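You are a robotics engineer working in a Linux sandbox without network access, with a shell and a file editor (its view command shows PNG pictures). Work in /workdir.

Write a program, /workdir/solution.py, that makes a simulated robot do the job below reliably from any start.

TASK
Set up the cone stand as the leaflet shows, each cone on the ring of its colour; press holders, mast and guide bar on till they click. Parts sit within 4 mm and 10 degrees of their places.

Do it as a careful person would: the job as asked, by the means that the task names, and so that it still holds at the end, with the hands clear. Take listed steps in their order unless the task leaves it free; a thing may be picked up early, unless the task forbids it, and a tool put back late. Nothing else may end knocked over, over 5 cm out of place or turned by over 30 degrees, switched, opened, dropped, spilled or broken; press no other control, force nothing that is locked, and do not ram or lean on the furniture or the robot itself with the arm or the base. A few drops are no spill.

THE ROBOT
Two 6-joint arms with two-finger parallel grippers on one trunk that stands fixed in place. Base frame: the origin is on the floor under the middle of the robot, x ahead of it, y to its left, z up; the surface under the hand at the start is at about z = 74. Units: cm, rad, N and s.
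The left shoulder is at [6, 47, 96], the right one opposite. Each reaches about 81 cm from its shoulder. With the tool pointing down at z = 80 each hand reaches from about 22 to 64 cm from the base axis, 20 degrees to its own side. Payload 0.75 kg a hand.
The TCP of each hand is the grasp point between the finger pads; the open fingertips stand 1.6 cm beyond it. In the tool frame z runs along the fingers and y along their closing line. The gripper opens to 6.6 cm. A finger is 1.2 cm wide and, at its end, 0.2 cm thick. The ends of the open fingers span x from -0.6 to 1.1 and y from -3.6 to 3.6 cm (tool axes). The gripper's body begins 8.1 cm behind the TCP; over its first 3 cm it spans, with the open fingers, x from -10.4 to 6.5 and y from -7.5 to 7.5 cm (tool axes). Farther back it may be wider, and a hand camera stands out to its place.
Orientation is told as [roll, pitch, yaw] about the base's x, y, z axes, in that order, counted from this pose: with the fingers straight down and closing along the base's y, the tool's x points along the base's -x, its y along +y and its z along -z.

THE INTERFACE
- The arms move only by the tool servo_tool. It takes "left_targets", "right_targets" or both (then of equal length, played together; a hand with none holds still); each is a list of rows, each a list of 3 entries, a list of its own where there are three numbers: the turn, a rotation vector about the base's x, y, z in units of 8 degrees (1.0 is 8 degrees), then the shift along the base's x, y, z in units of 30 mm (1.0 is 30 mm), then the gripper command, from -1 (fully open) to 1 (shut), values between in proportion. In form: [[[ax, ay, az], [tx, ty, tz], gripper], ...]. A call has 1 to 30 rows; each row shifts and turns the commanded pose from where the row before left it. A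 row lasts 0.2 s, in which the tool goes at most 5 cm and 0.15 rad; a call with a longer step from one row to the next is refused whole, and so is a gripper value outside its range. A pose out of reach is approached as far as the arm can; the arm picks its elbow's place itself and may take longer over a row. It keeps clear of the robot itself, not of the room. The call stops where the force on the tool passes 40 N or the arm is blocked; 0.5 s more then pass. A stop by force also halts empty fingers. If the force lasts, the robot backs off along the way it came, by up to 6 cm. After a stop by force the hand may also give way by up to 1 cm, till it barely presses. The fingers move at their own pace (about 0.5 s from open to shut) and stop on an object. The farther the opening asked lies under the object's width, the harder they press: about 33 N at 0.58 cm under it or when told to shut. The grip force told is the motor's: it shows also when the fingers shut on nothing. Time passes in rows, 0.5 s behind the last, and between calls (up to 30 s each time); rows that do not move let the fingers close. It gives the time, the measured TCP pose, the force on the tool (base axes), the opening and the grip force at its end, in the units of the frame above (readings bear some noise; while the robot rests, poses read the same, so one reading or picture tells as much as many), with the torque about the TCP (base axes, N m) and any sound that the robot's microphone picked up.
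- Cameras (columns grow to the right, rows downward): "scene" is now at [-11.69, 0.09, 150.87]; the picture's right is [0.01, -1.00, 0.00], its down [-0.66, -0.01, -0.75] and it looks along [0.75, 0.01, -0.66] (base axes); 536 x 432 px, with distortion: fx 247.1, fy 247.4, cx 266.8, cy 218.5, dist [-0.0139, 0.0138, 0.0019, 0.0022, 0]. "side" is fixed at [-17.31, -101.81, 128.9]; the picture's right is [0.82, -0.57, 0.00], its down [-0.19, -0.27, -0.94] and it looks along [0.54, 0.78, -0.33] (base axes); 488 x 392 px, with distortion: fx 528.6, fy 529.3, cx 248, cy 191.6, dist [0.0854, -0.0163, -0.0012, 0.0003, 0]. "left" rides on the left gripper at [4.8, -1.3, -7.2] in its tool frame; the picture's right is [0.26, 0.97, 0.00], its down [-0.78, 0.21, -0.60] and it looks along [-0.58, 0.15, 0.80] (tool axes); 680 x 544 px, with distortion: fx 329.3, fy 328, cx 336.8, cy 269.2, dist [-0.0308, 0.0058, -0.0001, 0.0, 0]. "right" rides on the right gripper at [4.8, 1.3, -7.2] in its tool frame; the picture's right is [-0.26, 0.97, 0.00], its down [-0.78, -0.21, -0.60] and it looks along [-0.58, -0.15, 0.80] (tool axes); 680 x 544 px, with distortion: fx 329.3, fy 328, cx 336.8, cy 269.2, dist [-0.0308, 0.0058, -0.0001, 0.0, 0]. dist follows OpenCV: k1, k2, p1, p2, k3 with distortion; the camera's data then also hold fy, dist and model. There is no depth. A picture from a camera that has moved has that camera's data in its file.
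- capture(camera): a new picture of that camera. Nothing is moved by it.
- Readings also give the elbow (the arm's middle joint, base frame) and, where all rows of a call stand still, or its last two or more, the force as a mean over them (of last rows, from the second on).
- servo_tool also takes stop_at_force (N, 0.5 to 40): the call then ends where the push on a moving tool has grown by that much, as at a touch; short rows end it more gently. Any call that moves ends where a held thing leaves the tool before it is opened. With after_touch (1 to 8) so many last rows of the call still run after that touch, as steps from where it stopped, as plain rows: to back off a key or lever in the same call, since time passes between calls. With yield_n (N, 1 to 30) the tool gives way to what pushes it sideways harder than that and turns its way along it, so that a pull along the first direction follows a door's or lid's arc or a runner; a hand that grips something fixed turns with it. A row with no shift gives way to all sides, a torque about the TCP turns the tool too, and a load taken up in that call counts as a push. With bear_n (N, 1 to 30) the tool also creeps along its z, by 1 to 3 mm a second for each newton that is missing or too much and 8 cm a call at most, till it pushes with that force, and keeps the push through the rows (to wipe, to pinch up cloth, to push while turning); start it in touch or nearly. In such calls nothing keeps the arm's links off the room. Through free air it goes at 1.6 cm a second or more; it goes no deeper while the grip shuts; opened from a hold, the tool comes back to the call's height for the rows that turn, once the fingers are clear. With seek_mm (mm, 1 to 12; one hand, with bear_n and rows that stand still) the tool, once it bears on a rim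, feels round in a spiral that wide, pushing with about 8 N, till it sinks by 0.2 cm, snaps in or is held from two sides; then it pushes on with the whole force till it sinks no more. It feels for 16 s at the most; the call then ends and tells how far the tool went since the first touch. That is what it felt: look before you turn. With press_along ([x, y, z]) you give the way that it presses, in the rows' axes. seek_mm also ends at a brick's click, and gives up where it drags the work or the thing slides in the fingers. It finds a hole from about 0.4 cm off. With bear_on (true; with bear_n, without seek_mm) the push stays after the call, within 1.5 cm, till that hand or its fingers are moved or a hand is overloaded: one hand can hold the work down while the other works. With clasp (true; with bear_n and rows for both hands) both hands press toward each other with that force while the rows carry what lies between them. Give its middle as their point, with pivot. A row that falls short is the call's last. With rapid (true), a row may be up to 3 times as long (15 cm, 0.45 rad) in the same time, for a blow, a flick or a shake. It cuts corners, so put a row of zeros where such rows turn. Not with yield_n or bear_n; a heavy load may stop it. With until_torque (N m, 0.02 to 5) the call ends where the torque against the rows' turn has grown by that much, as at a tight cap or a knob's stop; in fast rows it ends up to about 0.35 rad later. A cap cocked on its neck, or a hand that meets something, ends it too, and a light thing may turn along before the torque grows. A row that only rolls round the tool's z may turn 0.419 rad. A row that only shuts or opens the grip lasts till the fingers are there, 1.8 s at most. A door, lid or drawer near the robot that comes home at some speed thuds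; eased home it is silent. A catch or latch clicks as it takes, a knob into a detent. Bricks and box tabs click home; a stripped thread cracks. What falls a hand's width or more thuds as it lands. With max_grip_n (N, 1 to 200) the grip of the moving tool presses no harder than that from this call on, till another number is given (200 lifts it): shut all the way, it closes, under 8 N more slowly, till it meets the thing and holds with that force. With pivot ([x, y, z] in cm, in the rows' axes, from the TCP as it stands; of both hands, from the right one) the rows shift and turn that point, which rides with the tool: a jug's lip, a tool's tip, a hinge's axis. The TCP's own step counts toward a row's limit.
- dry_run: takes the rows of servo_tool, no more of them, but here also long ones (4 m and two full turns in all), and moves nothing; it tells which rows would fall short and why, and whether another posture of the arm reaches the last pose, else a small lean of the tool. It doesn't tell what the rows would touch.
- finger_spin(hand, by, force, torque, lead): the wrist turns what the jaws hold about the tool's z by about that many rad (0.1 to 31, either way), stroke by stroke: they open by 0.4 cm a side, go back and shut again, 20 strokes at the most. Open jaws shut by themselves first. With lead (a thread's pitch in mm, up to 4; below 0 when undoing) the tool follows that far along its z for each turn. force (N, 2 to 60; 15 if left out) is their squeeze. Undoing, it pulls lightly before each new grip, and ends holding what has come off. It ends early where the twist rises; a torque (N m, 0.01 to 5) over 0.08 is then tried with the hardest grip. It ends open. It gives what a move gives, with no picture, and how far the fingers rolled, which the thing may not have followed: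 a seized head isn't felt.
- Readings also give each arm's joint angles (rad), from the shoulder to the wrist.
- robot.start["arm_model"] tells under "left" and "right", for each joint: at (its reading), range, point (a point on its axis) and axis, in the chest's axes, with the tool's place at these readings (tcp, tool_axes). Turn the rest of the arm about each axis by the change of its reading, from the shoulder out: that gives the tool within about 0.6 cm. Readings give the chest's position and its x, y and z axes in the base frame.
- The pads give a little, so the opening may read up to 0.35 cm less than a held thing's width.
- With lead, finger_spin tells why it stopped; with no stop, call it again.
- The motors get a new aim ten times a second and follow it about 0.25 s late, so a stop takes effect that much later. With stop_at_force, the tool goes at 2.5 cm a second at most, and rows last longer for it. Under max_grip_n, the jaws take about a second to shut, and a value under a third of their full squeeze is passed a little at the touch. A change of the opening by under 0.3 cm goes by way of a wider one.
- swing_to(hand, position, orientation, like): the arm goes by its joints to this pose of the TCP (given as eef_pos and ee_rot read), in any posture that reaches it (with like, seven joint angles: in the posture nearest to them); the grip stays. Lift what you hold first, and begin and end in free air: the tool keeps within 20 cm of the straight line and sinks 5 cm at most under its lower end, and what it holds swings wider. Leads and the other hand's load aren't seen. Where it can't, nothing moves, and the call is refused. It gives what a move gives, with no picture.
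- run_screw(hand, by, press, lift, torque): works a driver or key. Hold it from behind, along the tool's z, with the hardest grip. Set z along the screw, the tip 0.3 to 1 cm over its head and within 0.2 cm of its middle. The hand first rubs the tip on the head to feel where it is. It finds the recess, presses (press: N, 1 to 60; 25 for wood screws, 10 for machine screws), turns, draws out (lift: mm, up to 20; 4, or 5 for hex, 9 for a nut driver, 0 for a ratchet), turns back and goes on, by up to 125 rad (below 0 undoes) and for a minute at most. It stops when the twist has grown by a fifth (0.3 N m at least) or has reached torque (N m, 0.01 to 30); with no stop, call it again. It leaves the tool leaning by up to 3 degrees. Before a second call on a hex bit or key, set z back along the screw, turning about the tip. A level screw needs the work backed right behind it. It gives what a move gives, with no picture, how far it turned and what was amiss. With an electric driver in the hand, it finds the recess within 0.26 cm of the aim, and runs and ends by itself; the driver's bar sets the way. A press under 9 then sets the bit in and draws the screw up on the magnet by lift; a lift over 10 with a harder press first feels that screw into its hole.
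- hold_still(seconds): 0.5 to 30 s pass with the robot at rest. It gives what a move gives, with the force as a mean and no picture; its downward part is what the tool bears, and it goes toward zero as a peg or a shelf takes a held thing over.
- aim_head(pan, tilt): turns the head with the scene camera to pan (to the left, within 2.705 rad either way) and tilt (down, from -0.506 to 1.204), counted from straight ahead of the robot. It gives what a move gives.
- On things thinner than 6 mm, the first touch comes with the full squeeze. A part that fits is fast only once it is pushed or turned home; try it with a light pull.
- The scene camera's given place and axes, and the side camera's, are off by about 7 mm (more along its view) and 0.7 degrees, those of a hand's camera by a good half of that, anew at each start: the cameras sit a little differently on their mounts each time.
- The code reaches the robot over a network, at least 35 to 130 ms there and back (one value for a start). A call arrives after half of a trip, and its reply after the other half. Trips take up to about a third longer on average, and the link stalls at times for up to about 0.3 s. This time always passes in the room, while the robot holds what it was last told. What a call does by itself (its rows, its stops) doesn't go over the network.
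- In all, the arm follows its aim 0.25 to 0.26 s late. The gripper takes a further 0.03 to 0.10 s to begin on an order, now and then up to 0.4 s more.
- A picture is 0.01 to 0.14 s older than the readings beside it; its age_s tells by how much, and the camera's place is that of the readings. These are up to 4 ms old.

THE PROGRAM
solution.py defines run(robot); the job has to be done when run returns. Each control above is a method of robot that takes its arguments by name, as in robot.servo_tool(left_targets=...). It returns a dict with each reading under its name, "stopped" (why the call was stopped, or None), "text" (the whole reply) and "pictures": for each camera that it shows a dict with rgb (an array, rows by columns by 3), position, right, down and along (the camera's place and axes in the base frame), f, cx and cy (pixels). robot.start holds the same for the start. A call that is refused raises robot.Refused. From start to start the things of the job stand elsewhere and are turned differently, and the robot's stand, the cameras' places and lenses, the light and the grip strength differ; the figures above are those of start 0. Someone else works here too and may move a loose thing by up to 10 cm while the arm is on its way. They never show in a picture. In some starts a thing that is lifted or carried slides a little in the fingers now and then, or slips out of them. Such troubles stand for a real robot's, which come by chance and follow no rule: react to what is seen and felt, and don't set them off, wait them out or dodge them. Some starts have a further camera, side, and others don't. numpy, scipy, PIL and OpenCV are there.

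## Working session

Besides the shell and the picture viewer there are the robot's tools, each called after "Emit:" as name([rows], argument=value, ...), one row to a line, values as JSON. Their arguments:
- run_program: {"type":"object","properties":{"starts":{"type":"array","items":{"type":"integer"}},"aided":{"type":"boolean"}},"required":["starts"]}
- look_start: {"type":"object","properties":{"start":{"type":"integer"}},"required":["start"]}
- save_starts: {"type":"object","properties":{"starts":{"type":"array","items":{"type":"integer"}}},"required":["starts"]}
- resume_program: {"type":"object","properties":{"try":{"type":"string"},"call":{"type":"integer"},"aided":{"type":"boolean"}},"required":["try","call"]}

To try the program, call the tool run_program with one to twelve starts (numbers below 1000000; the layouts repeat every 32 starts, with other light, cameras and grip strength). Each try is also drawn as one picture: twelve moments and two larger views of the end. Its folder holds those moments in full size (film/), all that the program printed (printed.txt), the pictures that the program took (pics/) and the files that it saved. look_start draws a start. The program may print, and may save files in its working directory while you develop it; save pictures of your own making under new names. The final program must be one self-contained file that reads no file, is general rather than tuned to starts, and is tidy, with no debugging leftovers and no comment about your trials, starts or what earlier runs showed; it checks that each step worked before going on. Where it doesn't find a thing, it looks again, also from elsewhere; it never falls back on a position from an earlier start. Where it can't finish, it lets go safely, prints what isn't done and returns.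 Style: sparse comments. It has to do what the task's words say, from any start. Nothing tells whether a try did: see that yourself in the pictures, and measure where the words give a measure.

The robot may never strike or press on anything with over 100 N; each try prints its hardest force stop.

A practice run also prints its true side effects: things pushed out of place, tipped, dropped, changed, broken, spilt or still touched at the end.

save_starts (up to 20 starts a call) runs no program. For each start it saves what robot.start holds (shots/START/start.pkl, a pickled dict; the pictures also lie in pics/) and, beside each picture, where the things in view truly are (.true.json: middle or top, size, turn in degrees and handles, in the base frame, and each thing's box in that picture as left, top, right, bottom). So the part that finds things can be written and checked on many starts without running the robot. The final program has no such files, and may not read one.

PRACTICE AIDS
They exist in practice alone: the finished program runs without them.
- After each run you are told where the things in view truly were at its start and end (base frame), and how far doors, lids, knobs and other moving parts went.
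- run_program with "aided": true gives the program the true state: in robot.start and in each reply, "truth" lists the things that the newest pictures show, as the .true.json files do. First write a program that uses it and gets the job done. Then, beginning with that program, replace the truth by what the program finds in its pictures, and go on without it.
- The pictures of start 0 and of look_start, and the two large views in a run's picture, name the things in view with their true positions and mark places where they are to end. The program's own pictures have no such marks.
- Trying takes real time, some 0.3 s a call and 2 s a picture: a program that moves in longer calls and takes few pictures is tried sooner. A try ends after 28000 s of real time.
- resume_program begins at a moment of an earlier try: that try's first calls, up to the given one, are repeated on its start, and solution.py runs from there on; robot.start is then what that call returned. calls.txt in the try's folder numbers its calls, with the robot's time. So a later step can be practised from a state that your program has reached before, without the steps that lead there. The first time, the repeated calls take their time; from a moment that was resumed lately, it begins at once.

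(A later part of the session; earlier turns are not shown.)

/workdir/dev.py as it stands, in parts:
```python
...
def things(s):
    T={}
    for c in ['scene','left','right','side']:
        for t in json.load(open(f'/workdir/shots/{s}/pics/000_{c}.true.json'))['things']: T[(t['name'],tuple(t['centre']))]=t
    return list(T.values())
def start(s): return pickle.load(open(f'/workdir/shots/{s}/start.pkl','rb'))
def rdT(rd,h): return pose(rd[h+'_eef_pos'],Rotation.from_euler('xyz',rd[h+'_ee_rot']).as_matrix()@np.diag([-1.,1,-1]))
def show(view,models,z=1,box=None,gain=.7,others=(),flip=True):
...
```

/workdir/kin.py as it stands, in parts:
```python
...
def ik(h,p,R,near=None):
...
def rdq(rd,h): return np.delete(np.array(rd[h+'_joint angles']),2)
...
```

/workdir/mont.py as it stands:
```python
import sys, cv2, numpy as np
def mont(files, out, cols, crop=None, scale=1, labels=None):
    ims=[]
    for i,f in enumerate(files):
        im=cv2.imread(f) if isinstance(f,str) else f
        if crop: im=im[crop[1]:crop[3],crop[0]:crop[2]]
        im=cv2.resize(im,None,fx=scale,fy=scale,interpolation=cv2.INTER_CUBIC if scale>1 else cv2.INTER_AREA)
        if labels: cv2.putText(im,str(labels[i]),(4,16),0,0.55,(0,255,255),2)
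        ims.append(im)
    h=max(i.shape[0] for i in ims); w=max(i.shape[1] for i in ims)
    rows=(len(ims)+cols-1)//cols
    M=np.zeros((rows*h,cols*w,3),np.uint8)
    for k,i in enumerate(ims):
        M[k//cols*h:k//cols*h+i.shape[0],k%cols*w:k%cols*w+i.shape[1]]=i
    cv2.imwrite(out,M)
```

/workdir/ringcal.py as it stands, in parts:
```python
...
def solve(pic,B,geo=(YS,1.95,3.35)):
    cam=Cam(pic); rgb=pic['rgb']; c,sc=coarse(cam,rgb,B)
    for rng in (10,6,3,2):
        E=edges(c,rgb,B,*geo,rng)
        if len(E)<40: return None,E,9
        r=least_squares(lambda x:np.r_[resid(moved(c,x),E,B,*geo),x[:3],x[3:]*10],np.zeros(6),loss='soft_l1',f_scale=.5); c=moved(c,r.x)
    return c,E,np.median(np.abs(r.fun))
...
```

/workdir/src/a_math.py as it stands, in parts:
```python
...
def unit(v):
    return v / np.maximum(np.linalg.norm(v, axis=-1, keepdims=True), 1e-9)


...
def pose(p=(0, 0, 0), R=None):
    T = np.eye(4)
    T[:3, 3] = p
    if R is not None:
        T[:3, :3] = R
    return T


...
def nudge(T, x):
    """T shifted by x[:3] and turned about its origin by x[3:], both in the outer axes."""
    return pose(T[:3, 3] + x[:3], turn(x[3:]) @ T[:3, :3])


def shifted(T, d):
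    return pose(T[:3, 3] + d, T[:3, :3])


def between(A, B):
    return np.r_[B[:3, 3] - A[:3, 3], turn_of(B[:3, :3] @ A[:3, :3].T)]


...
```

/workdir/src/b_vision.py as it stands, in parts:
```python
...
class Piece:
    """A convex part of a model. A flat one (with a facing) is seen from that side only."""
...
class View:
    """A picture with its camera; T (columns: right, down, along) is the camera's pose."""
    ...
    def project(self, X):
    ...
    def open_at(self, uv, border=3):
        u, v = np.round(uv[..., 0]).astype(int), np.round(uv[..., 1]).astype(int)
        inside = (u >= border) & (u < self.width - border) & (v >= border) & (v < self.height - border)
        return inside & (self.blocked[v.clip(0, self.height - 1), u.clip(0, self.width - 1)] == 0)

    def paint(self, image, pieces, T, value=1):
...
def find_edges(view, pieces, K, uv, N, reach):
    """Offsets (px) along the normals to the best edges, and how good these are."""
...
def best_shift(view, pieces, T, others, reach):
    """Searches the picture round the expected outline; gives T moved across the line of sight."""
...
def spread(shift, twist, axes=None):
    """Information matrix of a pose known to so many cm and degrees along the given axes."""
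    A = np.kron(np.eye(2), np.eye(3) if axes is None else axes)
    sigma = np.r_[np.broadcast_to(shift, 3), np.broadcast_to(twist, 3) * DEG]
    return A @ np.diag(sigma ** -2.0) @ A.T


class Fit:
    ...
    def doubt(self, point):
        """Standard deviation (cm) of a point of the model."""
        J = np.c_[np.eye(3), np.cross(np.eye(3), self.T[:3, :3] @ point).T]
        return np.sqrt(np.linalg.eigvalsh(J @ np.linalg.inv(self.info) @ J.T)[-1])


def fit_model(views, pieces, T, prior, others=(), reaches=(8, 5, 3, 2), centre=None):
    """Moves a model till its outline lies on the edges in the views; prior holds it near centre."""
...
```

View /workdir/v/a.png

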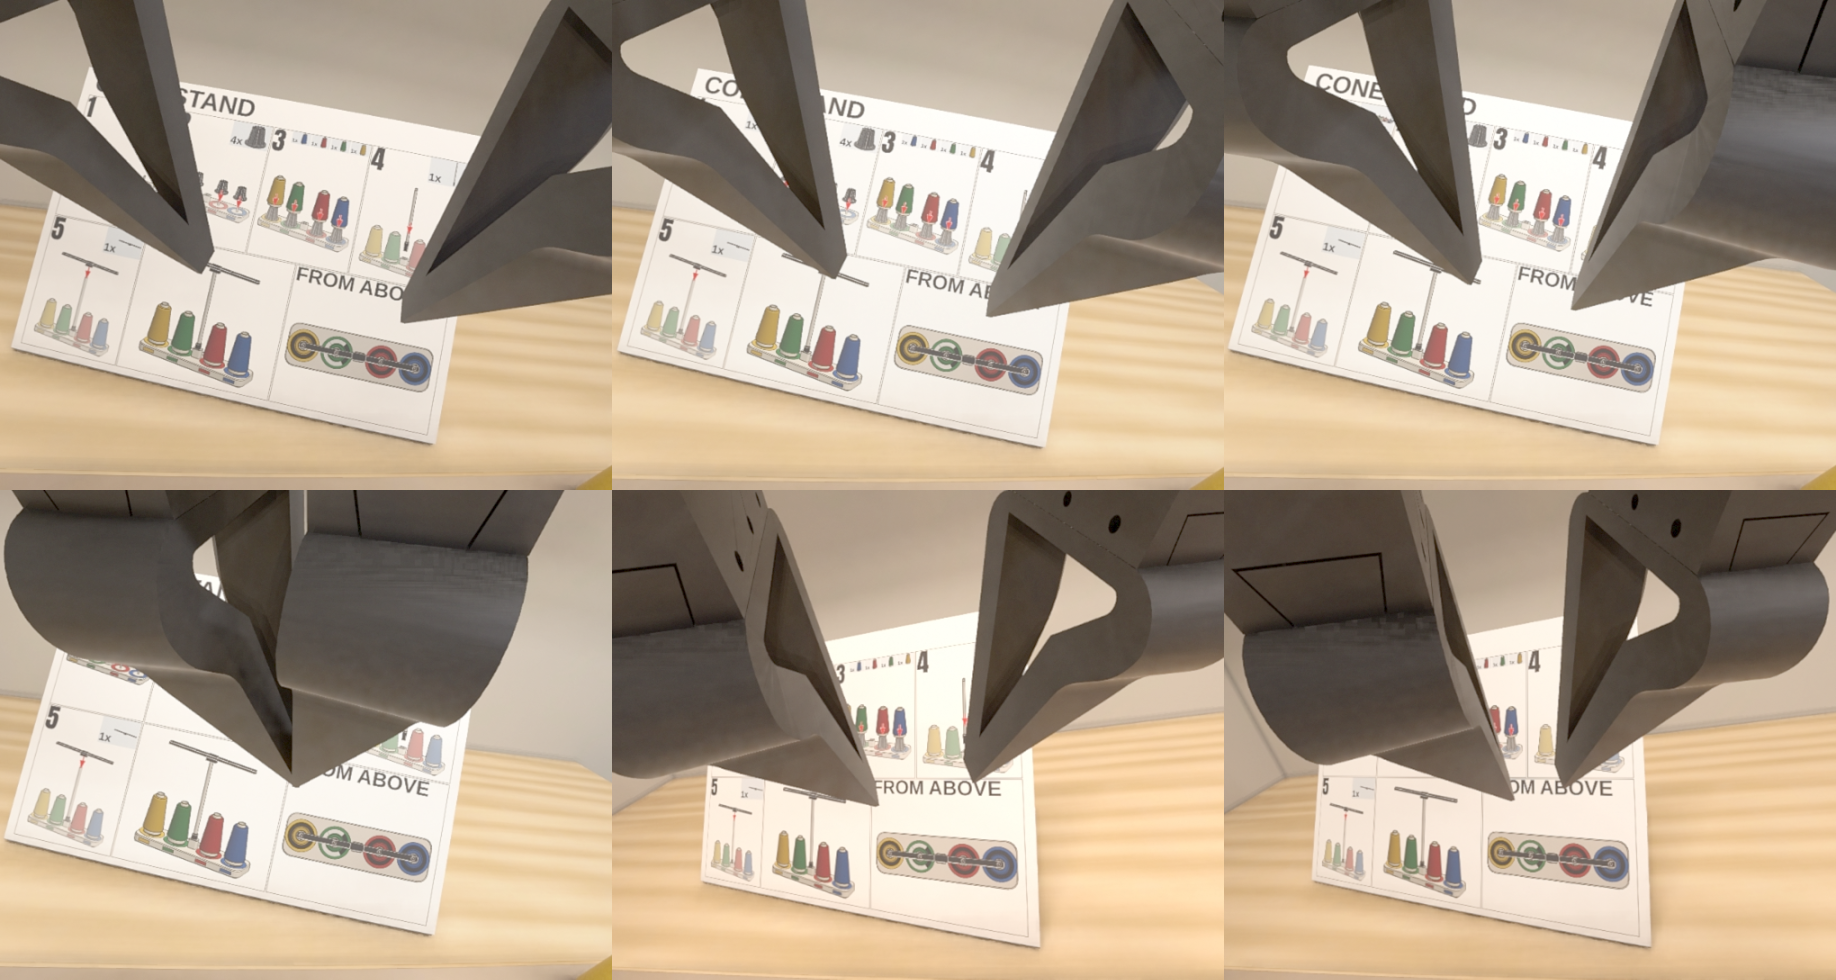

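```bash
cd /workdir && cat > fing.py <<'EOF'
from dev import *
MOUNT={'left':np.array([[.2561,-.7757,-.5768,4.819],[.9667,.2054,.153,-1.276],[0,-.5967,.8025,-7.25],[0,0,0,1]])}
u_,_,v_=np.linalg.svd(MOUNT['left'][:3,:3]); MOUNT['left'][:3,:3]=u_@v_
MOUNT['right']=np.diag([1,-1,1,1.])@MOUNT['left']@np.diag([-1,1,1,1.])
G=[]
for s in range(32):
    d=start(s)
    for h in ('left','right'): G.append((h,[(View(d['pictures'][h]),d[h+'_finger_gap'])]))
L=pickle.load(open('runs/006_start25/log.pkl','rb'))
for h,r in (('left',range(0,4)),('right',range(5,9))): G.append((h,[(View(L[i]['pic']),L[i]['rd'][h+'_finger_gap']) for i in r]))
def lines(P,g):
    zt=P[0]; out=[]
    for sg in (1,-1):
        M=np.array([1,sg,1]); o=np.array([0,g/2,0])
        f=lambda *a:(np.array(a)+o)*M
        out+=[(f(P[1],P[2],zt),f(P[3],P[4],-5),.1,.9),(f(P[5],P[6],zt),f(P[7],P[8],-2.5),.1,.9),(f(P[1],P[2],zt),f(P[5],P[2],zt),.2,.8)]
    return out
P=np.array([1.2,-.2,0,-2.3,.6,.85,.1,1.5,1.6]); pc=[Piece(np.eye(3),'darker',facing=EZ)]
def samp(v,P,g):
    X=[];N=[];I=[]
    for i,(a,b,t0,t1) in enumerate(lines(P,g)):
        t=np.linspace(t0,t1,5 if i%3==2 else 16); x=a+(b-a)*t[:,None]; u=v.project(x); d=unit(v.project(x+.01*(b-a))-u); n=np.c_[d[:,1],-d[:,0]]
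        inner=v.project(np.array([.3,np.sign(a[1])*(g/2+.4),-.5])); n*=np.sign(((u-inner)*n).sum(1))[:,None]
        X.append(x);N.append(n)
    return np.concatenate(X),np.concatenate(N)
D=np.zeros((len(G),6))
for it,reach in enumerate((22,14,8,5,3,2,2,2,2)):
    obs=[]
    for k,(h,vs) in enumerate(G):
        o=[]
        for v,g in vs:
            v.T=nudge(MOUNT[h],D[k]); X,N=samp(v,P,g); u=v.project(X); off,q=find_edges(v,pc,np.zeros(len(X),int),u,N,reach); o.append((u+N*off[:,None],N,(q>.4)&v.open_at(u)))
        obs.append(o)
    def res(k,P,d):
        h,vs=G[k]; r=[]
        for (v,g),(u,N,ok) in zip(vs,obs[k]):
            v.T=nudge(MOUNT[h],d); r.append(((v.project(samp(v,P,g)[0])-u)*N).sum(1)*ok)
        return np.r_[np.concatenate(r),d[:3]/.25,d[3:]/(.3*DEG)]
    for _ in range(3):
        H=np.eye(9)*1e-2; b=np.zeros(9); keep=[]; R=[]
        for k in range(len(G)):
            r=res(k,P,D[k]); Jp=np.stack([(res(k,P+1e-4*e,D[k])-r)/1e-4 for e in np.eye(9)],1); Jd=np.stack([(res(k,P,D[k]+1e-5*e)-r)/1e-5 for e in np.eye(6)],1)
            w=1/(1+(r/(.3*reach))**2)**2/max(.3*reach,.3)**2*(4 if k>=64 else 1); w[-6:]=1; A=np.linalg.inv(Jd.T@(Jd*w[:,None])); C=Jp.T@(Jd*w[:,None])
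            H+=Jp.T@(Jp*w[:,None])-C@A@C.T; b+=Jp.T@(w*r)-C@A@Jd.T@(w*r); keep.append((A,C,Jd.T@(w*r))); R.append(r[:-6])
        dp=-np.linalg.solve(H,b); P=P+dp
        for k,(A,C,gd) in enumerate(keep): D[k]-=A@(gd+C.T@dp)
    Rm=np.concatenate(R[64:]); R=np.array(R[:64]); print(it,P,np.sqrt(np.diag(np.linalg.inv(H))),np.median(np.abs(R[R!=0])).round(2),(R!=0).mean().round(2),np.median(np.abs(Rm[Rm!=0])).round(2))
print(D[:,:3].mean(0),D[:,:3].std(0),np.degrees(D[:,3:].std(0)),D[64:],P.round(3).tolist())
pickle.dump((P,D),open('fing.pkl','wb'))
EOF
python3 fing.py
```

```text
0 [ 1.53 -0.21 -0.01 -2.59  0.66  0.79  0.2   1.57  1.96] [0.06 0.04 0.02 0.06 0.02 0.05 0.08 0.04 0.07] 0.72 0.94 0.29
1 [ 1.59 -0.2  -0.01 -2.59  0.65  0.78  0.2   1.6   1.98] [0.04 0.04 0.01 0.04 0.01 0.04 0.06 0.04 0.05] 0.29 0.97 0.17
2 [ 1.61 -0.21 -0.   -2.59  0.66  0.78  0.2   1.6   1.98] [0.04 0.03 0.01 0.04 0.01 0.03 0.03 0.03 0.03] 0.16 0.96 0.14
3 [ 1.61 -0.21 -0.   -2.59  0.65  0.78  0.2   1.6   1.98] [0.03 0.03 0.   0.04 0.01 0.03 0.02 0.03 0.02] 0.11 0.94 0.13
4 [ 1.61 -0.2  -0.   -2.59  0.65  0.78  0.2   1.6   1.98] [0.03 0.03 0.   0.03 0.01 0.03 0.01 0.03 0.02] 0.08 0.94 0.12
5 [ 1.6  -0.2  -0.01 -2.58  0.65  0.78  0.2   1.61  1.98] [0.03 0.03 0.   0.03 0.   0.03 0.01 0.03 0.02] 0.07 0.93 0.12
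6 [ 1.59 -0.2  -0.01 -2.58  0.65  0.78  0.2   1.61  1.97] [0.03 0.03 0.   0.03 0.   0.03 0.01 0.03 0.02] 0.07 0.93 0.12
7 [ 1.59 -0.2  -0.01 -2.58  0.65  0.78  0.2   1.61  1.97] [0.03 0.03 0.   0.03 0.   0.03 0.01 0.03 0.02] 0.07 0.94 0.12
8 [ 1.59 -0.2  -0.01 -2.58  0.65  0.78  0.2   1.61  1.97] [0.03 0.03 0.   0.03 0.   0.03 0.01 0.03 0.02] 0.07 0.94 0.12
[-0.   -0.01 -0.  ] [0.24 0.19 0.33] [0.21 0.21 0.26] [[ 0.03 -0.24  0.3  -0.    0.   -0.  ]
 [ 0.25  0.13 -0.38  0.   -0.   -0.  ]] [1.59, -0.198, -0.006, -2.58, 0.653, 0.782, 0.204, 1.606, 1.972]
```

```bash
cd /workdir
cat > src/c_models.py <<'EOF'


# ---------------------------------------------------------------- shapes

def ring(radius, z=0.0, y=0.0, n=36):
    a = np.arange(n) * 2 * np.pi / n
    return np.c_[radius * np.cos(a), y + radius * np.sin(a), np.full(n, z)]


def lathe(*profile, y=0.0, n=36):
    return np.concatenate([ring(r, z, y, n) for r, z in profile])


def block(xs, ys, zs):
    return np.array([[x, y, z] for x in xs for y in ys for z in zs], float)


def both(a):
    return -a, a


PIN_Y = dict(zip(COLOURS, (12.0, 4.8, -4.8, -12.0)))
PIN_HEIGHT, SOCKET_HEIGHT, BASE_HEIGHT, BOARD_HEIGHT = 3.8, 2.3, 2.2, 1.3

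# The base's frame lies on its top face, with y along the row and the colour tabs toward -x.
BASE = [Piece(block(both(1.0), both(1.2), (0, SOCKET_HEIGHT)), "any", edges=False),
        Piece(block(both(0.425), both(0.625), [SOCKET_HEIGHT]), "darker", facing=EZ)]
for colour, y in PIN_Y.items():
    BASE += [Piece(ring(3.386, 0, y, 64), colour, "white", EZ),
             Piece(ring(2.092, 0, y, 48), "white", colour, EZ),
             Piece(block([-4.6], (y - 1.6, y + 1.6), (-0.63, -1.42)), "darker", facing=-EX, weight=0.5),
             Piece(lathe((0.3, 0), (0.3, PIN_HEIGHT), y=y, n=8), "any", edges=False)]

HOLDER = [Piece(lathe((2.4, 0), (2.4, 0.25), n=48), "dark"),
          Piece(lathe((1.97, 0.25), (1.33, 4.2)), "dark", weight=0.4),
          Piece(ring(0.33, 4.2), "darker", facing=EZ)]


def cone_model(colour):
    return [Piece(lathe((2.4, 0.8), (2.8, 1.3), (1.95, 9.3), (1.3, 9.8), n=48), colour),
            Piece(lathe((2.35, 0), (2.25, 0.8)), "grey", weight=0.5),
            Piece(lathe((1.15, 9.8), (1.1, 10.6)), "grey", weight=0.5)]


def finger_model(gap):
    """The pieces that the hand camera is aligned by, and those that hide things from it."""
    tip = block((-0.198, 0.782), (0, 0.204), [1.59])
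    blade = np.r_[tip, [[-2.58, 0.653, -5], [1.606, 1.972, -2.5], [1.606, 0.41, -2.5]]]
    whole = np.r_[tip, block((-3.0, 2.3), (0.75, 3.0), [-6]), block((-1.7, 1.606), [1.972], [-2.5])]
    heel = np.r_[block((-3.0, 3.05), (0.65, 2.9), (-5.4, -7.5)), block([1.8], (0.5, 2.6), [-3.9])]
    edges, cover = [], []
    for side in (1, -1):
        place = lambda X: (X + [0, gap / 2, 0]) * [1, side, 1]
        edges.append(Piece(place(blade), "darker"))
        cover += [Piece(place(whole), "any"), Piece(place(heel), "any")]
    return edges, cover
EOF
cat > t1.py <<'EOF'
from dev import *
L=pickle.load(open('runs/006_start25/log.pkl','rb'))
ims=[]
for h,idx in (('left',(0,2,3)),('right',(5,7,9))):
    l=L[idx[0]]; v=View(l['pic']); W=rdT(l['rd'],h); v.T=inv(W)@v.read
    e,c=finger_model(l['rd'][h+'_finger_gap'])
    t=time.time(); T=best_shift(v,e,np.eye(4),(),24)
    f=fit_model([v],e,T,spread(.3,.3),reaches=(12,8,5,3,2,2),centre=np.eye(4)); print(time.time()-t,between(np.eye(4),f.T),f.support,np.sqrt(np.diag(np.linalg.inv(f.info))))
    M=inv(f.T)@v.T
    for i in idx:
        v=View(L[i]['pic']); v.T=M; e,c=finger_model(L[i]['rd'][h+'_finger_gap'])
        im=show(v,[(e,np.eye(4))],gain=.5,flip=False); m=v.paint(np.zeros((544,680),np.uint8),c,np.eye(4))
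        cv2.drawContours(im,cv2.findContours(m,0,1)[0],-1,(0,255,255),1); ims.append(cv2.rotate(im,cv2.ROTATE_180))
mont(ims,'v/a.png',3,scale=.9)
EOF
python3 t1.py
```

```text
0.1557934284210205 [-0.07  0.13 -0.33 -0.   -0.    0.  ] 0.6446540880503144 [0.   0.   0.01 0.   0.   0.  ]
0.12333393096923828 [ 0.05  0.1  -0.18 -0.01  0.    0.  ] 0.490625 [0.01 0.01 0.01 0.   0.   0.  ]
```

View /workdir/v/a.png

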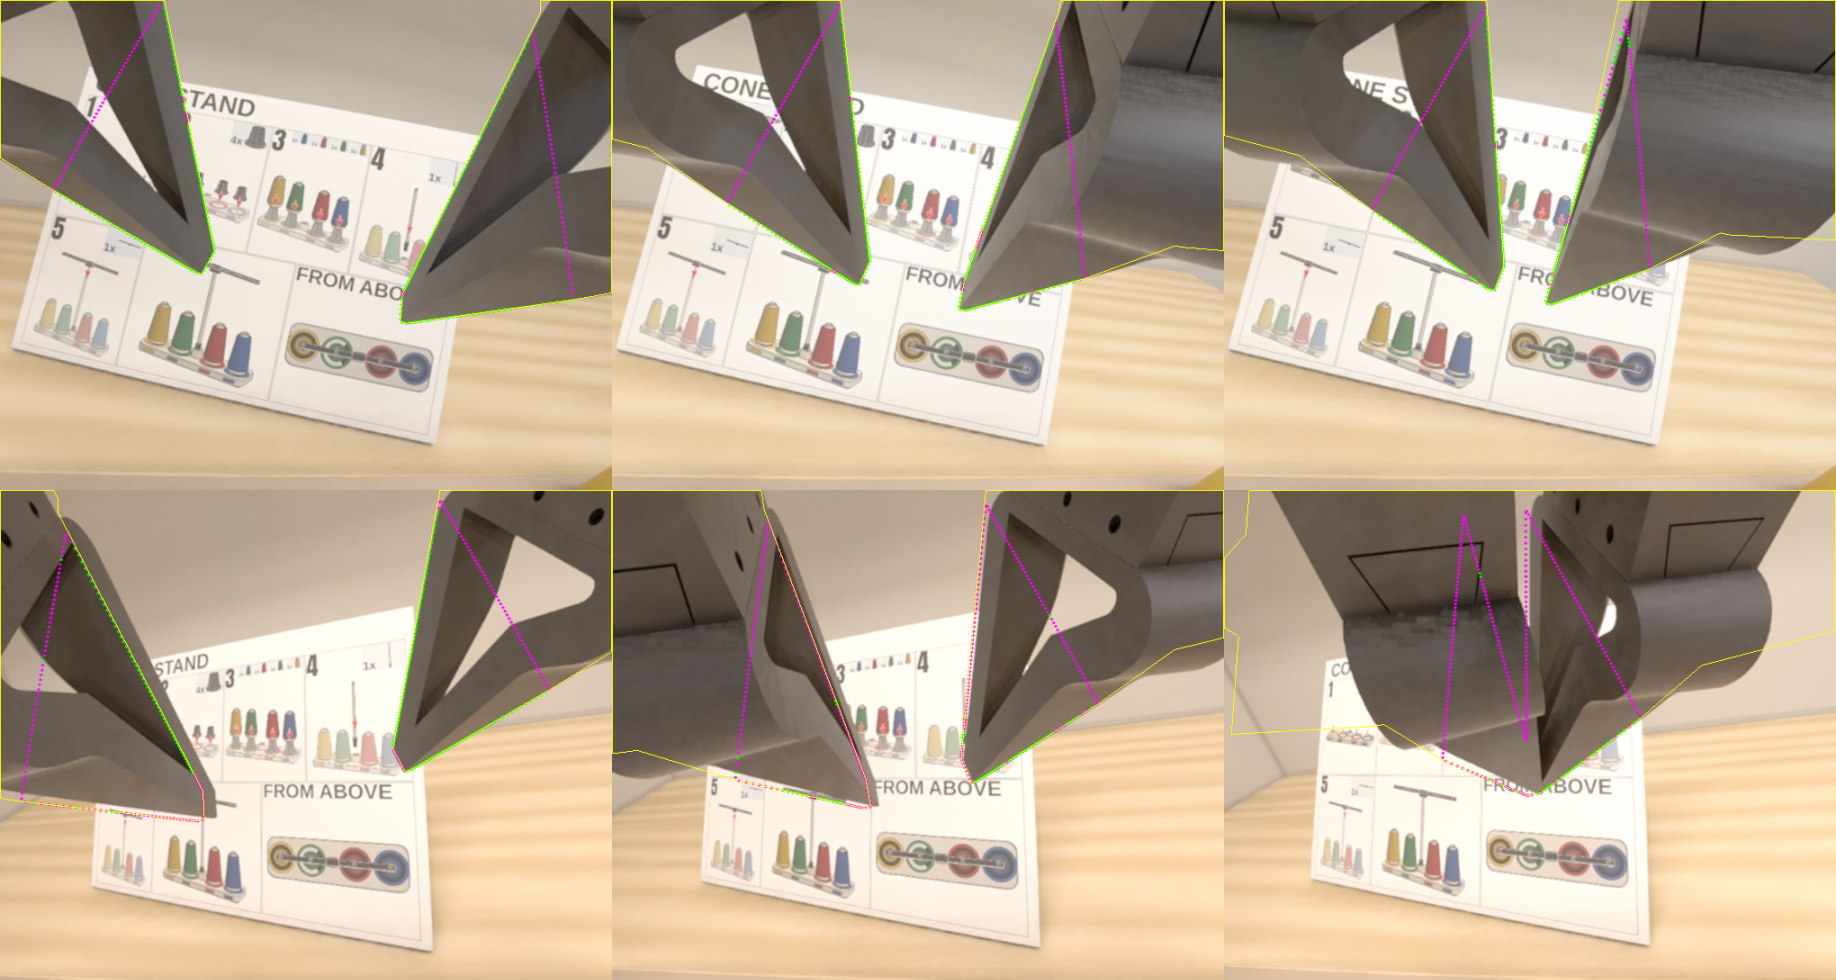

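```bash
cd /workdir && python3 - <<'EOF'
import re
s=open('src/c_models.py').read()
s=s.replace('''block((-3.0, 3.05), (0.65, 2.9), (-5.4, -7.5)), block([1.8], (0.5, 2.6), [-3.9])]''','''block((-3.0, 3.1), (0.65, 2.8), (-5.1, -7.5)), block([2.0], (0.5, 2.65), [-3.9])]''')
s=s.replace('Piece(place(blade), "darker")','Piece(place(blade), "black")')
open('src/c_models.py','w').write(s)
EOF
cat > t1.py <<'EOF'
from dev import *
P,D=pickle.load(open('fing.pkl','rb'))
k=0; E=[]
for s in range(32):
    d=start(s)
    for h in ('left','right'):
        v=View(d['pictures'][h]); v.T=inv(rdT(d,h))@v.read
        e,c=finger_model(d[h+'_finger_gap']); t=time.time()
        T=best_shift(v,e,np.eye(4),(),30)
        fs=[fit_model([v],e,shifted(T,z*v.T[:3,2]),spread(.3,.3),reaches=(20,12,8,5,3,2,2),centre=np.eye(4)) for z in (0,-.5,.5)]
        f=max(fs,key=lambda f:f.count); M=inv(f.T)@v.T
        E.append(np.r_[between(v.T,M)[:3]-D[k][:3],[f.support for f in fs],time.time()-t]); k+=1
E=np.array(E); print(E[:,:3].std(0),np.abs(E[:,:3]).max(0),E[:,3:].min(0),np.sort(E[:,3:6].max(1))[:8],E[:,6].mean())
EOF
python3 t1.py
```

```text
[0.16 0.13 0.24] [0.86 0.41 0.95] [0.31 0.39 0.31 0.35] [0.39 0.44 0.45 0.61 0.62 0.63 0.64 0.64] 0.4246542155742645
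```

```bash
cd /workdir && cat >> t1.py <<'EOF'
print(np.c_[E,D[:64,:3],np.degrees(D[:64,3:])][np.argsort(-np.abs(E[:,:3]).max(1))][:14])
EOF
python3 t1.py
```

```text
[0.16 0.13 0.24] [0.86 0.41 0.95] [0.31 0.39 0.31 0.35] [0.39 0.44 0.45 0.61 0.62 0.63 0.64 0.64] 0.39846985414624214
[[-0.29  0.41  0.95  0.47  0.79  0.51  0.39 -0.09  0.12 -0.02 -0.02 -0.2  -0.07]
 [-0.86 -0.29  0.54  0.31  0.39  0.31  0.35  0.13 -0.08 -0.02  0.01  0.01  0.01]
 [ 0.48  0.16 -0.79  0.42  0.43  0.45  0.41 -0.08 -0.03  0.16 -0.08  0.15 -0.  ]
 [ 0.26  0.31 -0.63  0.51  0.52  0.64  0.38  0.19 -0.05  0.14 -0.18 -0.19 -0.11]
 [ 0.23 -0.4  -0.62  0.65  0.45  0.65  0.57  0.21  0.02 -0.2  -0.05  0.08  1.06]
 [ 0.24 -0.33 -0.54  0.65  0.65  0.65  0.41  0.1  -0.11  0.3  -0.05 -0.05 -0.08]
 [-0.15  0.36  0.48  0.46  0.74  0.43  0.4  -0.3  -0.1   0.46 -0.13  0.22 -0.51]
 [ 0.26 -0.13 -0.47  0.64  0.64  0.64  0.37  0.38 -0.19  0.42 -0.15  0.22  0.04]
 [-0.26 -0.24  0.47  0.64  0.64  0.64  0.4  -0.3  -0.42 -0.23 -0.09 -0.15  0.09]
 [ 0.2  -0.22  0.04  0.43  0.44  0.43  0.43  0.43 -0.09 -0.79 -0.09  0.11 -0.05]
 [-0.12 -0.04  0.05  0.64  0.65  0.64  0.43  0.35 -0.11 -0.22 -0.05 -0.18 -0.55]
 [-0.04 -0.1  -0.03  0.65  0.65  0.65  0.39 -0.24  0.36  0.1  -0.13  0.22  0.6 ]
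 [-0.1   0.05  0.02  0.65  0.65  0.65  0.42  0.21  0.23  0.06 -0.07 -0.11 -0.46]
 [-0.03 -0.1   0.02  0.64  0.64  0.64  0.37 -0.39  0.11 -0.11 -0.02 -0.22 -0.31]]
```

```bash
cd /workdir && python3 - <<'EOF'
s=open('src/c_models.py').read()
old=s[s.index('def finger_model'):]
new='''def finger_model(gap):
    """The pieces that the hand camera is aligned by, and those that hide things from it."""
    tip = block((-0.198, 0.782), (0, 0.204), [1.59])
    root = np.array([[-2.58, 0.653, -5], [1.606, 1.972, -2.5], [1.606, 0.41, -2.5]])
    seam = (0.96 * root + 0.04 * root.mean(0))[:, None] + 0.1 * np.r_[np.eye(3), -np.eye(3)]
    whole = np.r_[tip, block((-3.0, 2.3), (0.75, 3.0), [-6]), block((-1.7, 1.606), [1.972], [-2.5])]
    heel = np.r_[block((-3.0, 3.1), (0.65, 2.8), (-5.1, -7.5)), block([2.0], (0.5, 2.65), [-3.9])]
    edges, cover = [], []
    for side in (1, -1):
        place = lambda X: (X.reshape(-1, 3) + [0, gap / 2, 0]) * [1, side, 1]
        edges += [Piece(place(np.r_[tip, root]), "black"), Piece(place(seam), "black", edges=False)]
        cover += [Piece(place(whole), "any"), Piece(place(heel), "any")]
    return edges, cover
'''
open('src/c_models.py','w').write(s.replace(old,new))
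EOF
python3 t1.py
```

```text
[0.19 0.12 0.32] [0.97 0.41 1.55] [0.67 0.67 0.48 0.33] [0.67 0.91 0.93 0.95 0.96 0.97 0.97 0.98] 0.3939230740070343
[[ 0.73 -0.07 -1.55  0.99  0.99  0.99  0.38 -0.08 -0.03  0.16 -0.08  0.15 -0.  ]
 [-0.97 -0.01  1.09  0.67  0.67  0.48  0.38  0.13 -0.08 -0.02  0.01  0.01  0.01]
 [-0.29  0.41  0.95  0.99  0.99  0.68  0.43 -0.09  0.12 -0.02 -0.02 -0.2  -0.07]
 [ 0.26  0.31 -0.63  0.99  0.82  0.99  0.38  0.19 -0.05  0.14 -0.18 -0.19 -0.11]
 [ 0.23 -0.4  -0.62  0.99  0.99  0.99  0.36  0.21  0.02 -0.2  -0.05  0.08  1.06]
 [ 0.41 -0.04 -0.54  0.99  0.99  0.99  0.41  0.43 -0.09 -0.79 -0.09  0.11 -0.05]
 [ 0.24 -0.33 -0.54  0.98  0.98  0.98  0.4   0.1  -0.11  0.3  -0.05 -0.05 -0.08]
 [-0.15  0.36  0.48  0.98  0.98  0.98  0.41 -0.3  -0.1   0.46 -0.13  0.22 -0.51]
 [ 0.26 -0.13 -0.47  0.96  0.96  0.96  0.39  0.38 -0.19  0.42 -0.15  0.22  0.04]
 [-0.26 -0.24  0.47  0.97  0.97  0.97  0.44 -0.3  -0.42 -0.23 -0.09 -0.15  0.09]
 [-0.12 -0.04  0.05  0.98  0.98  0.98  0.43  0.35 -0.11 -0.22 -0.05 -0.18 -0.55]
 [-0.04 -0.1  -0.03  0.99  0.99  0.99  0.42 -0.24  0.36  0.1  -0.13  0.22  0.6 ]
 [-0.1   0.05  0.02  0.99  0.99  0.99  0.37  0.21  0.23  0.06 -0.07 -0.11 -0.46]
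 [-0.03 -0.1   0.02  0.99  0.99  0.99  0.42 -0.39  0.11 -0.11 -0.02 -0.22 -0.31]]
```

```bash
cd /workdir && cat >> src/c_models.py <<'EOF'


def find_mount(view, tool, gap):
    """The hand camera's true pose in the tool frame, from the outline of the fingers."""
    view.T = inv(tool) @ view.read
    edges, _ = finger_model(gap)
    prior = spread((0.25, 0.25, 0.6), 0.3, view.T[:3, :3])
    best = Fit(np.eye(4), prior)
    for along in (0, -0.6, 0.6, -1.2, 1.2, -1.8, 1.8):
        T = best_shift(view, edges, pose(along * view.T[:3, 2]), (), 36)
        fit = fit_model([view], edges, T, prior, reaches=(16, 10, 6, 3, 2, 2), centre=np.eye(4))
        best = max(best, fit, key=lambda f: f.support)
        if best.support > 0.9:
            break
    return inv(best.T) @ view.T, best.support
EOF
cat > t1.py <<'EOF'
from dev import *
E=[]
for s in range(32):
    d=start(s)
    for h in ('left','right'):
        v=View(d['pictures'][h]); t=time.time(); M,sup=find_mount(v,rdT(d,h),d[h+'_finger_gap'])
        b=between(v.T,M); E.append(np.r_[b[:3]@M[:3,:3],np.degrees(b[3:]),sup,time.time()-t])
E=np.array(E); print(E.mean(0),E.std(0),np.abs(E).max(0),np.sort(E[:,6])[:6])
EOF
python3 t1.py
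cat > t2.py <<'EOF'
from dev import *
import kin
out=[]
for run,s in (('005_start5',5),('005_start25',25),('004_start0',0)):
    L=pickle.load(open(f'runs/{run}/log.pkl','rb'))
    B=[t['centre'] for t in things(s) if t['name']=='stand base'][0]; B=pose([B[0],B[1],77.5])
    M={}
    for h in ('left','right'):
        l=[l for l in L if l['cam']==h][0]; M[h],sup=find_mount(View(l['pic']),rdT(l['rd'],h),l['rd'][h+'_finger_gap'])
    for l in L:
        h=l['cam']
        if h not in M: continue
        v=View(l['pic']); W=rdT(l['rd'],h); v.T=M[h]; v.paint(v.blocked,finger_model(l['rd'][h+'_finger_gap'])[1],np.eye(4)); v.blocked=cv2.dilate(v.blocked,np.ones((7,7)))
        v.T=W@M[h]; t=time.time()
        T=best_shift(v,BASE,B,(),70); f=fit_model([v],BASE,T,spread(2,4),reaches=(20,14,9,5,3,2,2),centre=B)
        Wt=B@inv(f.T)@W
        q=kin.ik(h,W[:3,3],W[:3,:3],kin.rdq(l['rd'],h)); qt=kin.ik(h,Wt[:3,3],Wt[:3,:3],q)
        print(s,h[0],f'{f.support:.2f} {f.count:3d} {time.time()-t:.1f}s',np.degrees(q).round().astype(int),np.degrees(qt-q).round(1) if qt is not None else None,(Wt-W)[:3,3].round(1),round(f.doubt(inv(f.T)[:3]@W[:,3]),3))
        if f.support>.6 and f.count>100: out.append((s,h,q,W,Wt,f.info,f.T,l['rd']))
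pickle.dump(out,open('pnp.pkl','wb'))
EOF
python3 t2.py
```

```text
[-0.02  0.01 -0.01 -0.04  0.02  0.    0.99  0.15] [0.23 0.22 0.52 0.23 0.24 0.25 0.02 0.02] [0.78 0.53 1.58 0.56 0.59 0.67 1.   0.27] [0.92 0.93 0.95 0.97 0.97 0.97]
5 l 0.81 318 0.3s [50 30 68  0 82 50] [ 0.3 -0.2  0.5 -0.3 -0.5  4.6] [-0.1 -0.1 -0. ] 0.079
5 l 0.87 244 0.3s [50 38 64  1 79 20] [ 0.2 -0.2  0.5 -0.1 -0.6  4.3] [-0.1 -0.1 -0. ] 0.074
5 l 0.87 440 0.3s [50 33 76 -3 52 11] [ 0.2 -0.   0.2 -0.1 -0.5  4.4] [-0.1 -0.1 -0. ] 0.03
5 l 0.94 493 0.3s [45 27 93 -3 32  7] [ 0.2  0.   0.1 -0.2 -0.5  4.4] [-0.  -0.1 -0. ] 0.021
5 l 0.97 357 0.3s [48 30 88 -4 23  6] [ 0.2  0.1  0.1 -0.4 -0.4  4.7] [-0.1 -0.2 -0. ] 0.033
5 l 0.92 251 0.3s [ 45  31  71  11  50 -20] [ 0.2  0.1 -0.2 -0.2  0.1  4.5] [-0.1 -0.2  0. ] 0.078
5 l 0.97 293 0.3s [ 41  30  78  25  52 -51] [ 0.1 -0.   0.3  0.1 -0.5  4. ] [-0.1 -0.1 -0.1] 0.058
5 l 0.99 344 0.3s [ 47  22 107  67   3 -70] [ 0.2  0.1 -0.   7.1 -0.2 -2.9] [-0.1 -0.2 -0. ] 0.032
5 l 0.97 348 0.3s [ 47  22 107  73   3 -76] [ 0.2  0.2 -0.1  7.4 -0.1 -3.1] [-0.1 -0.2  0. ] 0.031
5 l 0.98 350 0.3s [ 47  22 107  71   2 -73] [ 0.2  0.1 -0.1 12.5 -0.1 -8.3] [-0.1 -0.2  0. ] 0.031
5 l 0.99 349 0.3s [ 47  22 107  75   2 -77] [ 0.3  0.2 -0.1  9.2 -0.2 -4.9] [-0.1 -0.2 -0. ] 0.032
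5 l 0.96 340 0.3s [ 47  22 107  75   2 -77] [ 0.3  0.2 -0.1  9.2 -0.2 -4.9] [-0.1 -0.2 -0. ] 0.032
5 l 0.98 196 0.3s [  40   28   87   37   45 -118] [ 0.1  0.1 -0.2 -0.   0.1  4.2] [-0.  -0.1  0. ] 0.063
5 l 0.98 220 0.3s [  47   24  114  175   19 -165] [ 0.3  0.2 -0.1  0.8  0.3  3.6] [-0.1 -0.2  0. ] 0.052
5 l 0.98 246 0.3s [  47   24  114  175   19 -161] [ 0.2  0.2 -0.2 -0.1  0.3  4.3] [-0.1 -0.2  0. ] 0.039
5 l 0.92  66 0.2s [  47   24  121  176   37 -163] [ 0.6  0.2 -0.2  1.1  0.3  3.4] [-0.2 -0.3  0. ] 0.185
5 l 0.94  63 0.3s [  45   20  119  166   26 -175] [ 0.6 -0.7  0.   1.7 -1.   3.1] [-0.3 -0.1  0.3] 0.534
5 l 0.91 431 0.3s [ 45  37  67  11  76 -56] [ 0.1 -0.1  0.3  0.  -0.5  4.2] [-0.1 -0.1 -0.1] 0.052
5 r 0.81 314 0.4s [51 32 65  0 83 51] [ 1.2  0.1  0.  -2.5 -0.5  2.2] [-0.   0.3 -0.1] 0.085
5 r 0.97 312 0.4s [51 40 61  0 80 21] [ 1.1  0.2 -0.2 -2.3 -0.4  2.1] [-0.   0.3 -0.1] 0.052
5 r 0.96 492 0.3s [51 35 74 -4 53 13] [ 1.   0.2 -0.1 -2.3 -0.5  2. ] [-0.1  0.4 -0. ] 0.024
5 r 0.98 502 0.3s [46 29 91 -5 31 10] [ 1.   0.2 -0.1 -2.7 -0.6  2.4] [-0.2  0.5 -0. ] 0.017
5 r 0.93 329 0.3s [49 31 85 -5 25  8] [ 1.   0.3 -0.2 -3.  -0.5  2.7] [-0.4  0.6  0. ] 0.032
5 r 0.97 237 0.3s [ 46  33  68  10  50 -18] [ 0.9  0.3 -0.3 -2.3 -0.2  1.9] [-0.2  0.3 -0.1] 0.068
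5 r 0.96 292 0.3s [ 42  32  77  25  52 -50] [ 0.9  0.1 -0.  -2.1 -0.6  1.6] [-0.2  0.3 -0.3] 0.051
5 r 0.92 293 0.3s [ 50  24 108  31  -7 -28] [ 1.1  0.4 -0.2 -0.6 -0.8  0.3] [-0.6  0.8 -0. ] 0.032
5 r 0.94 446 0.3s [ 51  24 121  11 -26  -7] [ 1.1  0.5 -0.3 -1.5 -0.7  1.2] [-0.8  1.  -0. ] 0.024
5 r 0.93 492 0.3s [  64   39   65  155  -66 -108] [ 1.1  0.5 -0.5 -2.6 -0.2  2.2] [-0.1  0.5  0.2] 0.03
5 r 0.85 307 0.3s [  57   40   52  175  -88 -123] [ 1.2  0.1  0.2 -2.6  0.5  2.3] [-0.1  0.3 -0.1] 0.092
5 r 0.99 554 0.3s [ 55  35  88 135 -24 -90] [ 1.1  0.4 -0.4 -3.3 -0.4  3. ] [-0.4  0.7  0.1] 0.01
5 r 0.95 401 0.3s [  50   34   94  168   -9 -176] [ 1.   0.4 -0.2 -4.4  0.3  4. ] [-0.5  0.6 -0.1] 0.01
5 r 0.95 479 0.3s [ 56  37  83 142 -34 -18] [ 1.1  0.5 -0.7 -2.6 -0.5  2.2] [-0.3  0.7  0.1] 0.021
5 r 0.98 421 0.3s [ 51  37  78 175 -36   9] [ 0.9  0.5 -0.8 -2.4 -0.5  2.1] [-0.2  0.5 -0. ] 0.027
5 r 0.98 369 0.3s [ 52  29 102 125  -6  61] [ 1.   0.4 -0.7 -1.8 -0.6  1.6] [-0.4  0.7  0. ] 0.033
5 r 1.00 312 0.3s [ 66  30  95  96 -49   9] [ 1.1  0.5 -0.8 -2.  -0.6  1.7] [-0.5  1.   0.5] 0.057
5 r 0.98 549 0.4s [  62   34   78  147  -58 -103] [ 1.1  0.5 -0.5 -2.6 -0.3  2.3] [-0.2  0.6  0.2] 0.021
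25 l 0.81 326 0.3s [46 38 54  0 89 46] [-0.  -0.5  0.9  0.2 -1.   2.9] [-0. -0. -0.] 0.074
25 l 0.93 287 0.3s [46 48 46  1 87 16] [-0.1 -0.6  1.3  0.3 -1.1  2.8] [-0. -0. -0.] 0.053
25 l 0.88 485 0.3s [46 41 63 -1 58  6] [-0.1 -0.4  0.9  0.3 -1.   2.8] [ 0. -0. -0.] 0.024
25 l 0.96 525 0.3s [41 34 82  1 36  0] [-0.1 -0.3  0.6  0.4 -0.9  2.7] [-0.  0.  0.] 0.017
25 l 0.98 355 0.3s [44 36 77  3 28 -3] [-0.  -0.2  0.5  0.1 -0.8  3.1] [ 0.  -0.   0.1] 0.031
25 l 0.98 248 0.3s [ 42  40  56  12  57 -23] [-0.1 -0.   0.   0.3 -0.2  3. ] [ 0.1 -0.   0.1] 0.062
25 l 0.98 310 0.3s [ 37  39  65  24  59 -52] [-0.1 -0.3  0.7  0.4 -0.8  2.7] [0. 0. 0.] 0.053
25 l 0.98 361 0.3s [ 43  28  99  78   4 -81] [-0.1 -0.2  0.5  5.2 -0.7 -1.9] [ 0.1  0.3 -0.1] 0.026
25 l 0.97 375 0.3s [ 43  28 100  85   4 -88] [-0.1 -0.2  0.5  4.7 -0.4 -1.5] [ 0.1  0.3 -0.1] 0.024
25 l 0.98 373 0.3s [ 43  28 100  83   3 -86] [-0.1 -0.1  0.6  8.7 -0.5 -5.6] [ 0.1  0.3 -0.1] 0.025
25 l 0.98 379 0.3s [ 43  28 100  84   3 -86] [-0.1 -0.2  0.5  5.4 -0.5 -2.3] [ 0.1  0.3 -0.1] 0.024
25 l 0.98 380 0.3s [ 43  28 100  81   3 -83] [-0.1 -0.2  0.5  5.2 -0.5 -2.2] [ 0.1  0.3 -0.1] 0.024
25 l 0.99 196 0.3s [  35   35   77   40   49 -120] [-0.2 -0.1  0.2  0.3 -0.3  2.7] [0.1 0.1 0. ] 0.059
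25 l 0.97 270 0.3s [  44   29  106  176   19 -163] [-0.  -0.1  0.4  0.4 -0.5  2.7] [-0.1  0.3 -0.3] 0.031
25 l 0.97 285 0.3s [  44   29  106  176   18 -160] [-0.  -0.1  0.4  0.4 -0.4  2.8] [-0.1  0.3 -0.3] 0.024
25 l 0.00   0 0.0s [  43   29  117  176   49 -161] [0. 0. 0. 0. 0. 0.] [0. 0. 0.] 2.328
25 l 0.00   0 0.0s [  40   25  116  160   36 -175] [0. 0. 0. 0. 0. 0.] [0. 0. 0.] 2.341
25 l 0.91 376 0.3s [ 39  39  63  17  75 -66] [-0.2 -0.2  0.4  0.5 -0.5  2.7] [ 0.1 -0.   0. ] 0.056
25 r 0.81 301 0.3s [47 40 50  0 90 47] [ 1.  -2.8  5.2  0.3 -6.   2.9] [-0.6  0.9 -0.1] 0.094
25 r 0.96 319 0.3s [47 50 42  0 88 17] [ 1.  -3.3  6.3  0.4 -6.6  2.8] [-0.6  0.9 -0.1] 0.055
25 r 0.97 533 0.3s [47 42 61 -2 58  8] [ 0.9 -2.1  4.   0.1 -5.4  2.9] [-0.6  0.9  0.4] 0.024
25 r 0.97 540 0.3s [42 35 80 -1 36  2] [ 0.9 -1.7  3.3 -0.1 -5.3  3.1] [-0.5  0.7  0.5] 0.017
25 r 0.93 287 0.3s [45 38 74  1 29  0] [ 0.9 -1.7  3.4 -0.6 -5.3  3.5] [-0.7  0.6  0.7] 0.044
25 r 0.91 210 0.3s [ 43  42  53  11  58 -21] [ 0.7 -2.3  4.1  0.6 -5.2  2.1] [-0.4  0.6  0.6] 0.078
25 r 0.97 261 0.3s [ 38  40  62  24  59 -51] [ 0.6 -2.1  4.   1.1 -5.2  1.4] [-0.2  0.5  0.4] 0.056
25 r 0.92 307 0.3s [ 44  30  97  67   3 -69] [ 1.1 -1.3  2.2 -7.5 -4.7 10.5] [-0.2 -0.6  0.4] 0.032
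25 r 0.94 349 0.3s [ 44  29  98  73   3 -75] [ 1.1 -1.2  2.1 -4.9 -4.5  8. ] [-0.2 -0.7  0.2] 0.028
25 r 0.94 351 0.3s [ 44  29  98  76   2 -78] [ 1.1 -1.3  2.1 -5.2 -4.4  8.2] [-0.2 -0.7  0.2] 0.028
25 r 0.93 347 0.3s [ 44  29  98  75   3 -77] [ 1.1 -1.2  2.1 -2.2 -4.4  5.2] [-0.2 -0.7  0.2] 0.028
25 r 0.94 348 0.3s [ 44  29  98  77   3 -78] [ 1.1 -1.2  2.1 -5.  -4.5  8. ] [-0.2 -0.8  0.2] 0.028
25 r 0.96 178 0.2s [  36   37   75   39   49 -118] [ 0.7 -1.7  3.1  1.  -4.6  1.2] [-0.   0.2  0.3] 0.069
25 r 0.97 422 0.3s [  45   30  104  174   17 -163] [ 1.1 -1.1  2.4  4.  -2.1 -1.1] [-1.6 -0.5 -1.1] 0.021
25 r 0.97 435 0.3s [  44   30  104  174   18 -159] [ 1.2 -1.1  2.4  4.3 -1.9 -1.4] [-1.5 -0.5 -1.1] 0.02
25 r 0.00   0 0.0s [  43   30  113  175   41 -161] [0. 0. 0. 0. 0. 0.] [0. 0. 0.] 2.291
25 r 0.89 126 0.2s [  42   26  113  164   31 -175] [ 1.  -0.8  2.2  2.5 -2.   0. ] [-1.2 -0.6 -1.2] 0.155
25 r 0.91 369 0.3s [ 41  43  57  14  77 -60] [ 0.7 -2.3  4.3  0.8 -5.3  1.9] [-0.4  0.7  0.1] 0.054
0 l 0.83  83 0.2s [47 17 71  0 93 47] [-0.7 -0.4  0.6  1.6 -0.3  2.5] [-0.2  0.1  0. ] 0.689
0 l 0.99 283 0.3s [ 48  22  78 -25  55  48] [-0.6 -0.3  0.7  1.3 -0.7  2.8] [-0.   0.2 -0.2] 0.113
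0 l 0.00   0 0.0s [ 43  34  61 -22  51  36] [0. 0. 0. 0. 0. 0.] [0. 0. 0.] 2.597
0 l 0.85 224 0.3s [39 37 61 -1 71  9] [-0.7 -0.2  0.6  1.7 -0.2  2.5] [-0.   0.2 -0.1] 0.102
0 l 0.90 412 0.3s [43 47 56 -4 59 14] [-0.7 -0.3  0.7  1.7 -0.7  2.5] [ 0.1  0.2 -0.1] 0.024
0 l 0.92 233 0.3s [42 39 67  0 74 21] [-0.6 -0.5  0.9  1.6 -0.6  2.7] [-0.1  0.1 -0. ] 0.091
0 l 0.90 224 0.3s [41 44 70  1 66 30] [-0.7 -0.3  0.6  1.7 -0.4  2.4] [-0.   0.2 -0. ] 0.051
0 l 1.00  23 0.2s [36 24 97  1 60 35] [-2.1 -0.8  0.5  1.1  0.9 -2.7] [0.3 1.3 0.4] 1.311
0 l 1.00  23 0.2s [36 26 99  1 54 35] [-2.7 -0.5  0.5  1.5  0.3 -4. ] [0.6 1.5 0.1] 1.264
0 l 0.95  21 0.2s [36 19 93  1 69 35] [-1.6 -0.7  0.   0.6  1.4 -1.9] [0.2 1.1 0.5] 1.45
0 l 0.00   0 0.0s [ 23   9 110  -1  62  93] [0. 0. 0. 0. 0. 0.] [0. 0. 0.] 3.393
0 l 0.00   0 0.0s [ 33  17 110 -22  61 124] [0. 0. 0. 0. 0. 0.] [0. 0. 0.] 3.336
0 r 0.89 175 0.3s [44 30 68  0 82 34] [-0.4 -0.9  1.4  1.8 -1.5 -0.6] [-0.2  0.1  0. ] 0.202
0 r 1.00 262 0.3s [41 44 68  0 68 31] [-0.6 -0.7  1.4  1.8 -1.6 -0.8] [-0.1 -0.  -0.1] 0.049
0 r 0.99 358 0.3s [52 51 54  0 75 41] [-0.5 -0.9  1.8  1.7 -1.7 -0.6] [-0.1 -0.  -0.1] 0.053
0 r 0.98  40 0.2s [16 24 85  0 72 16] [-0.8 -0.7  0.8  2.  -0.8 -1.2] [-0.1  0.   0.1] 1.083
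```

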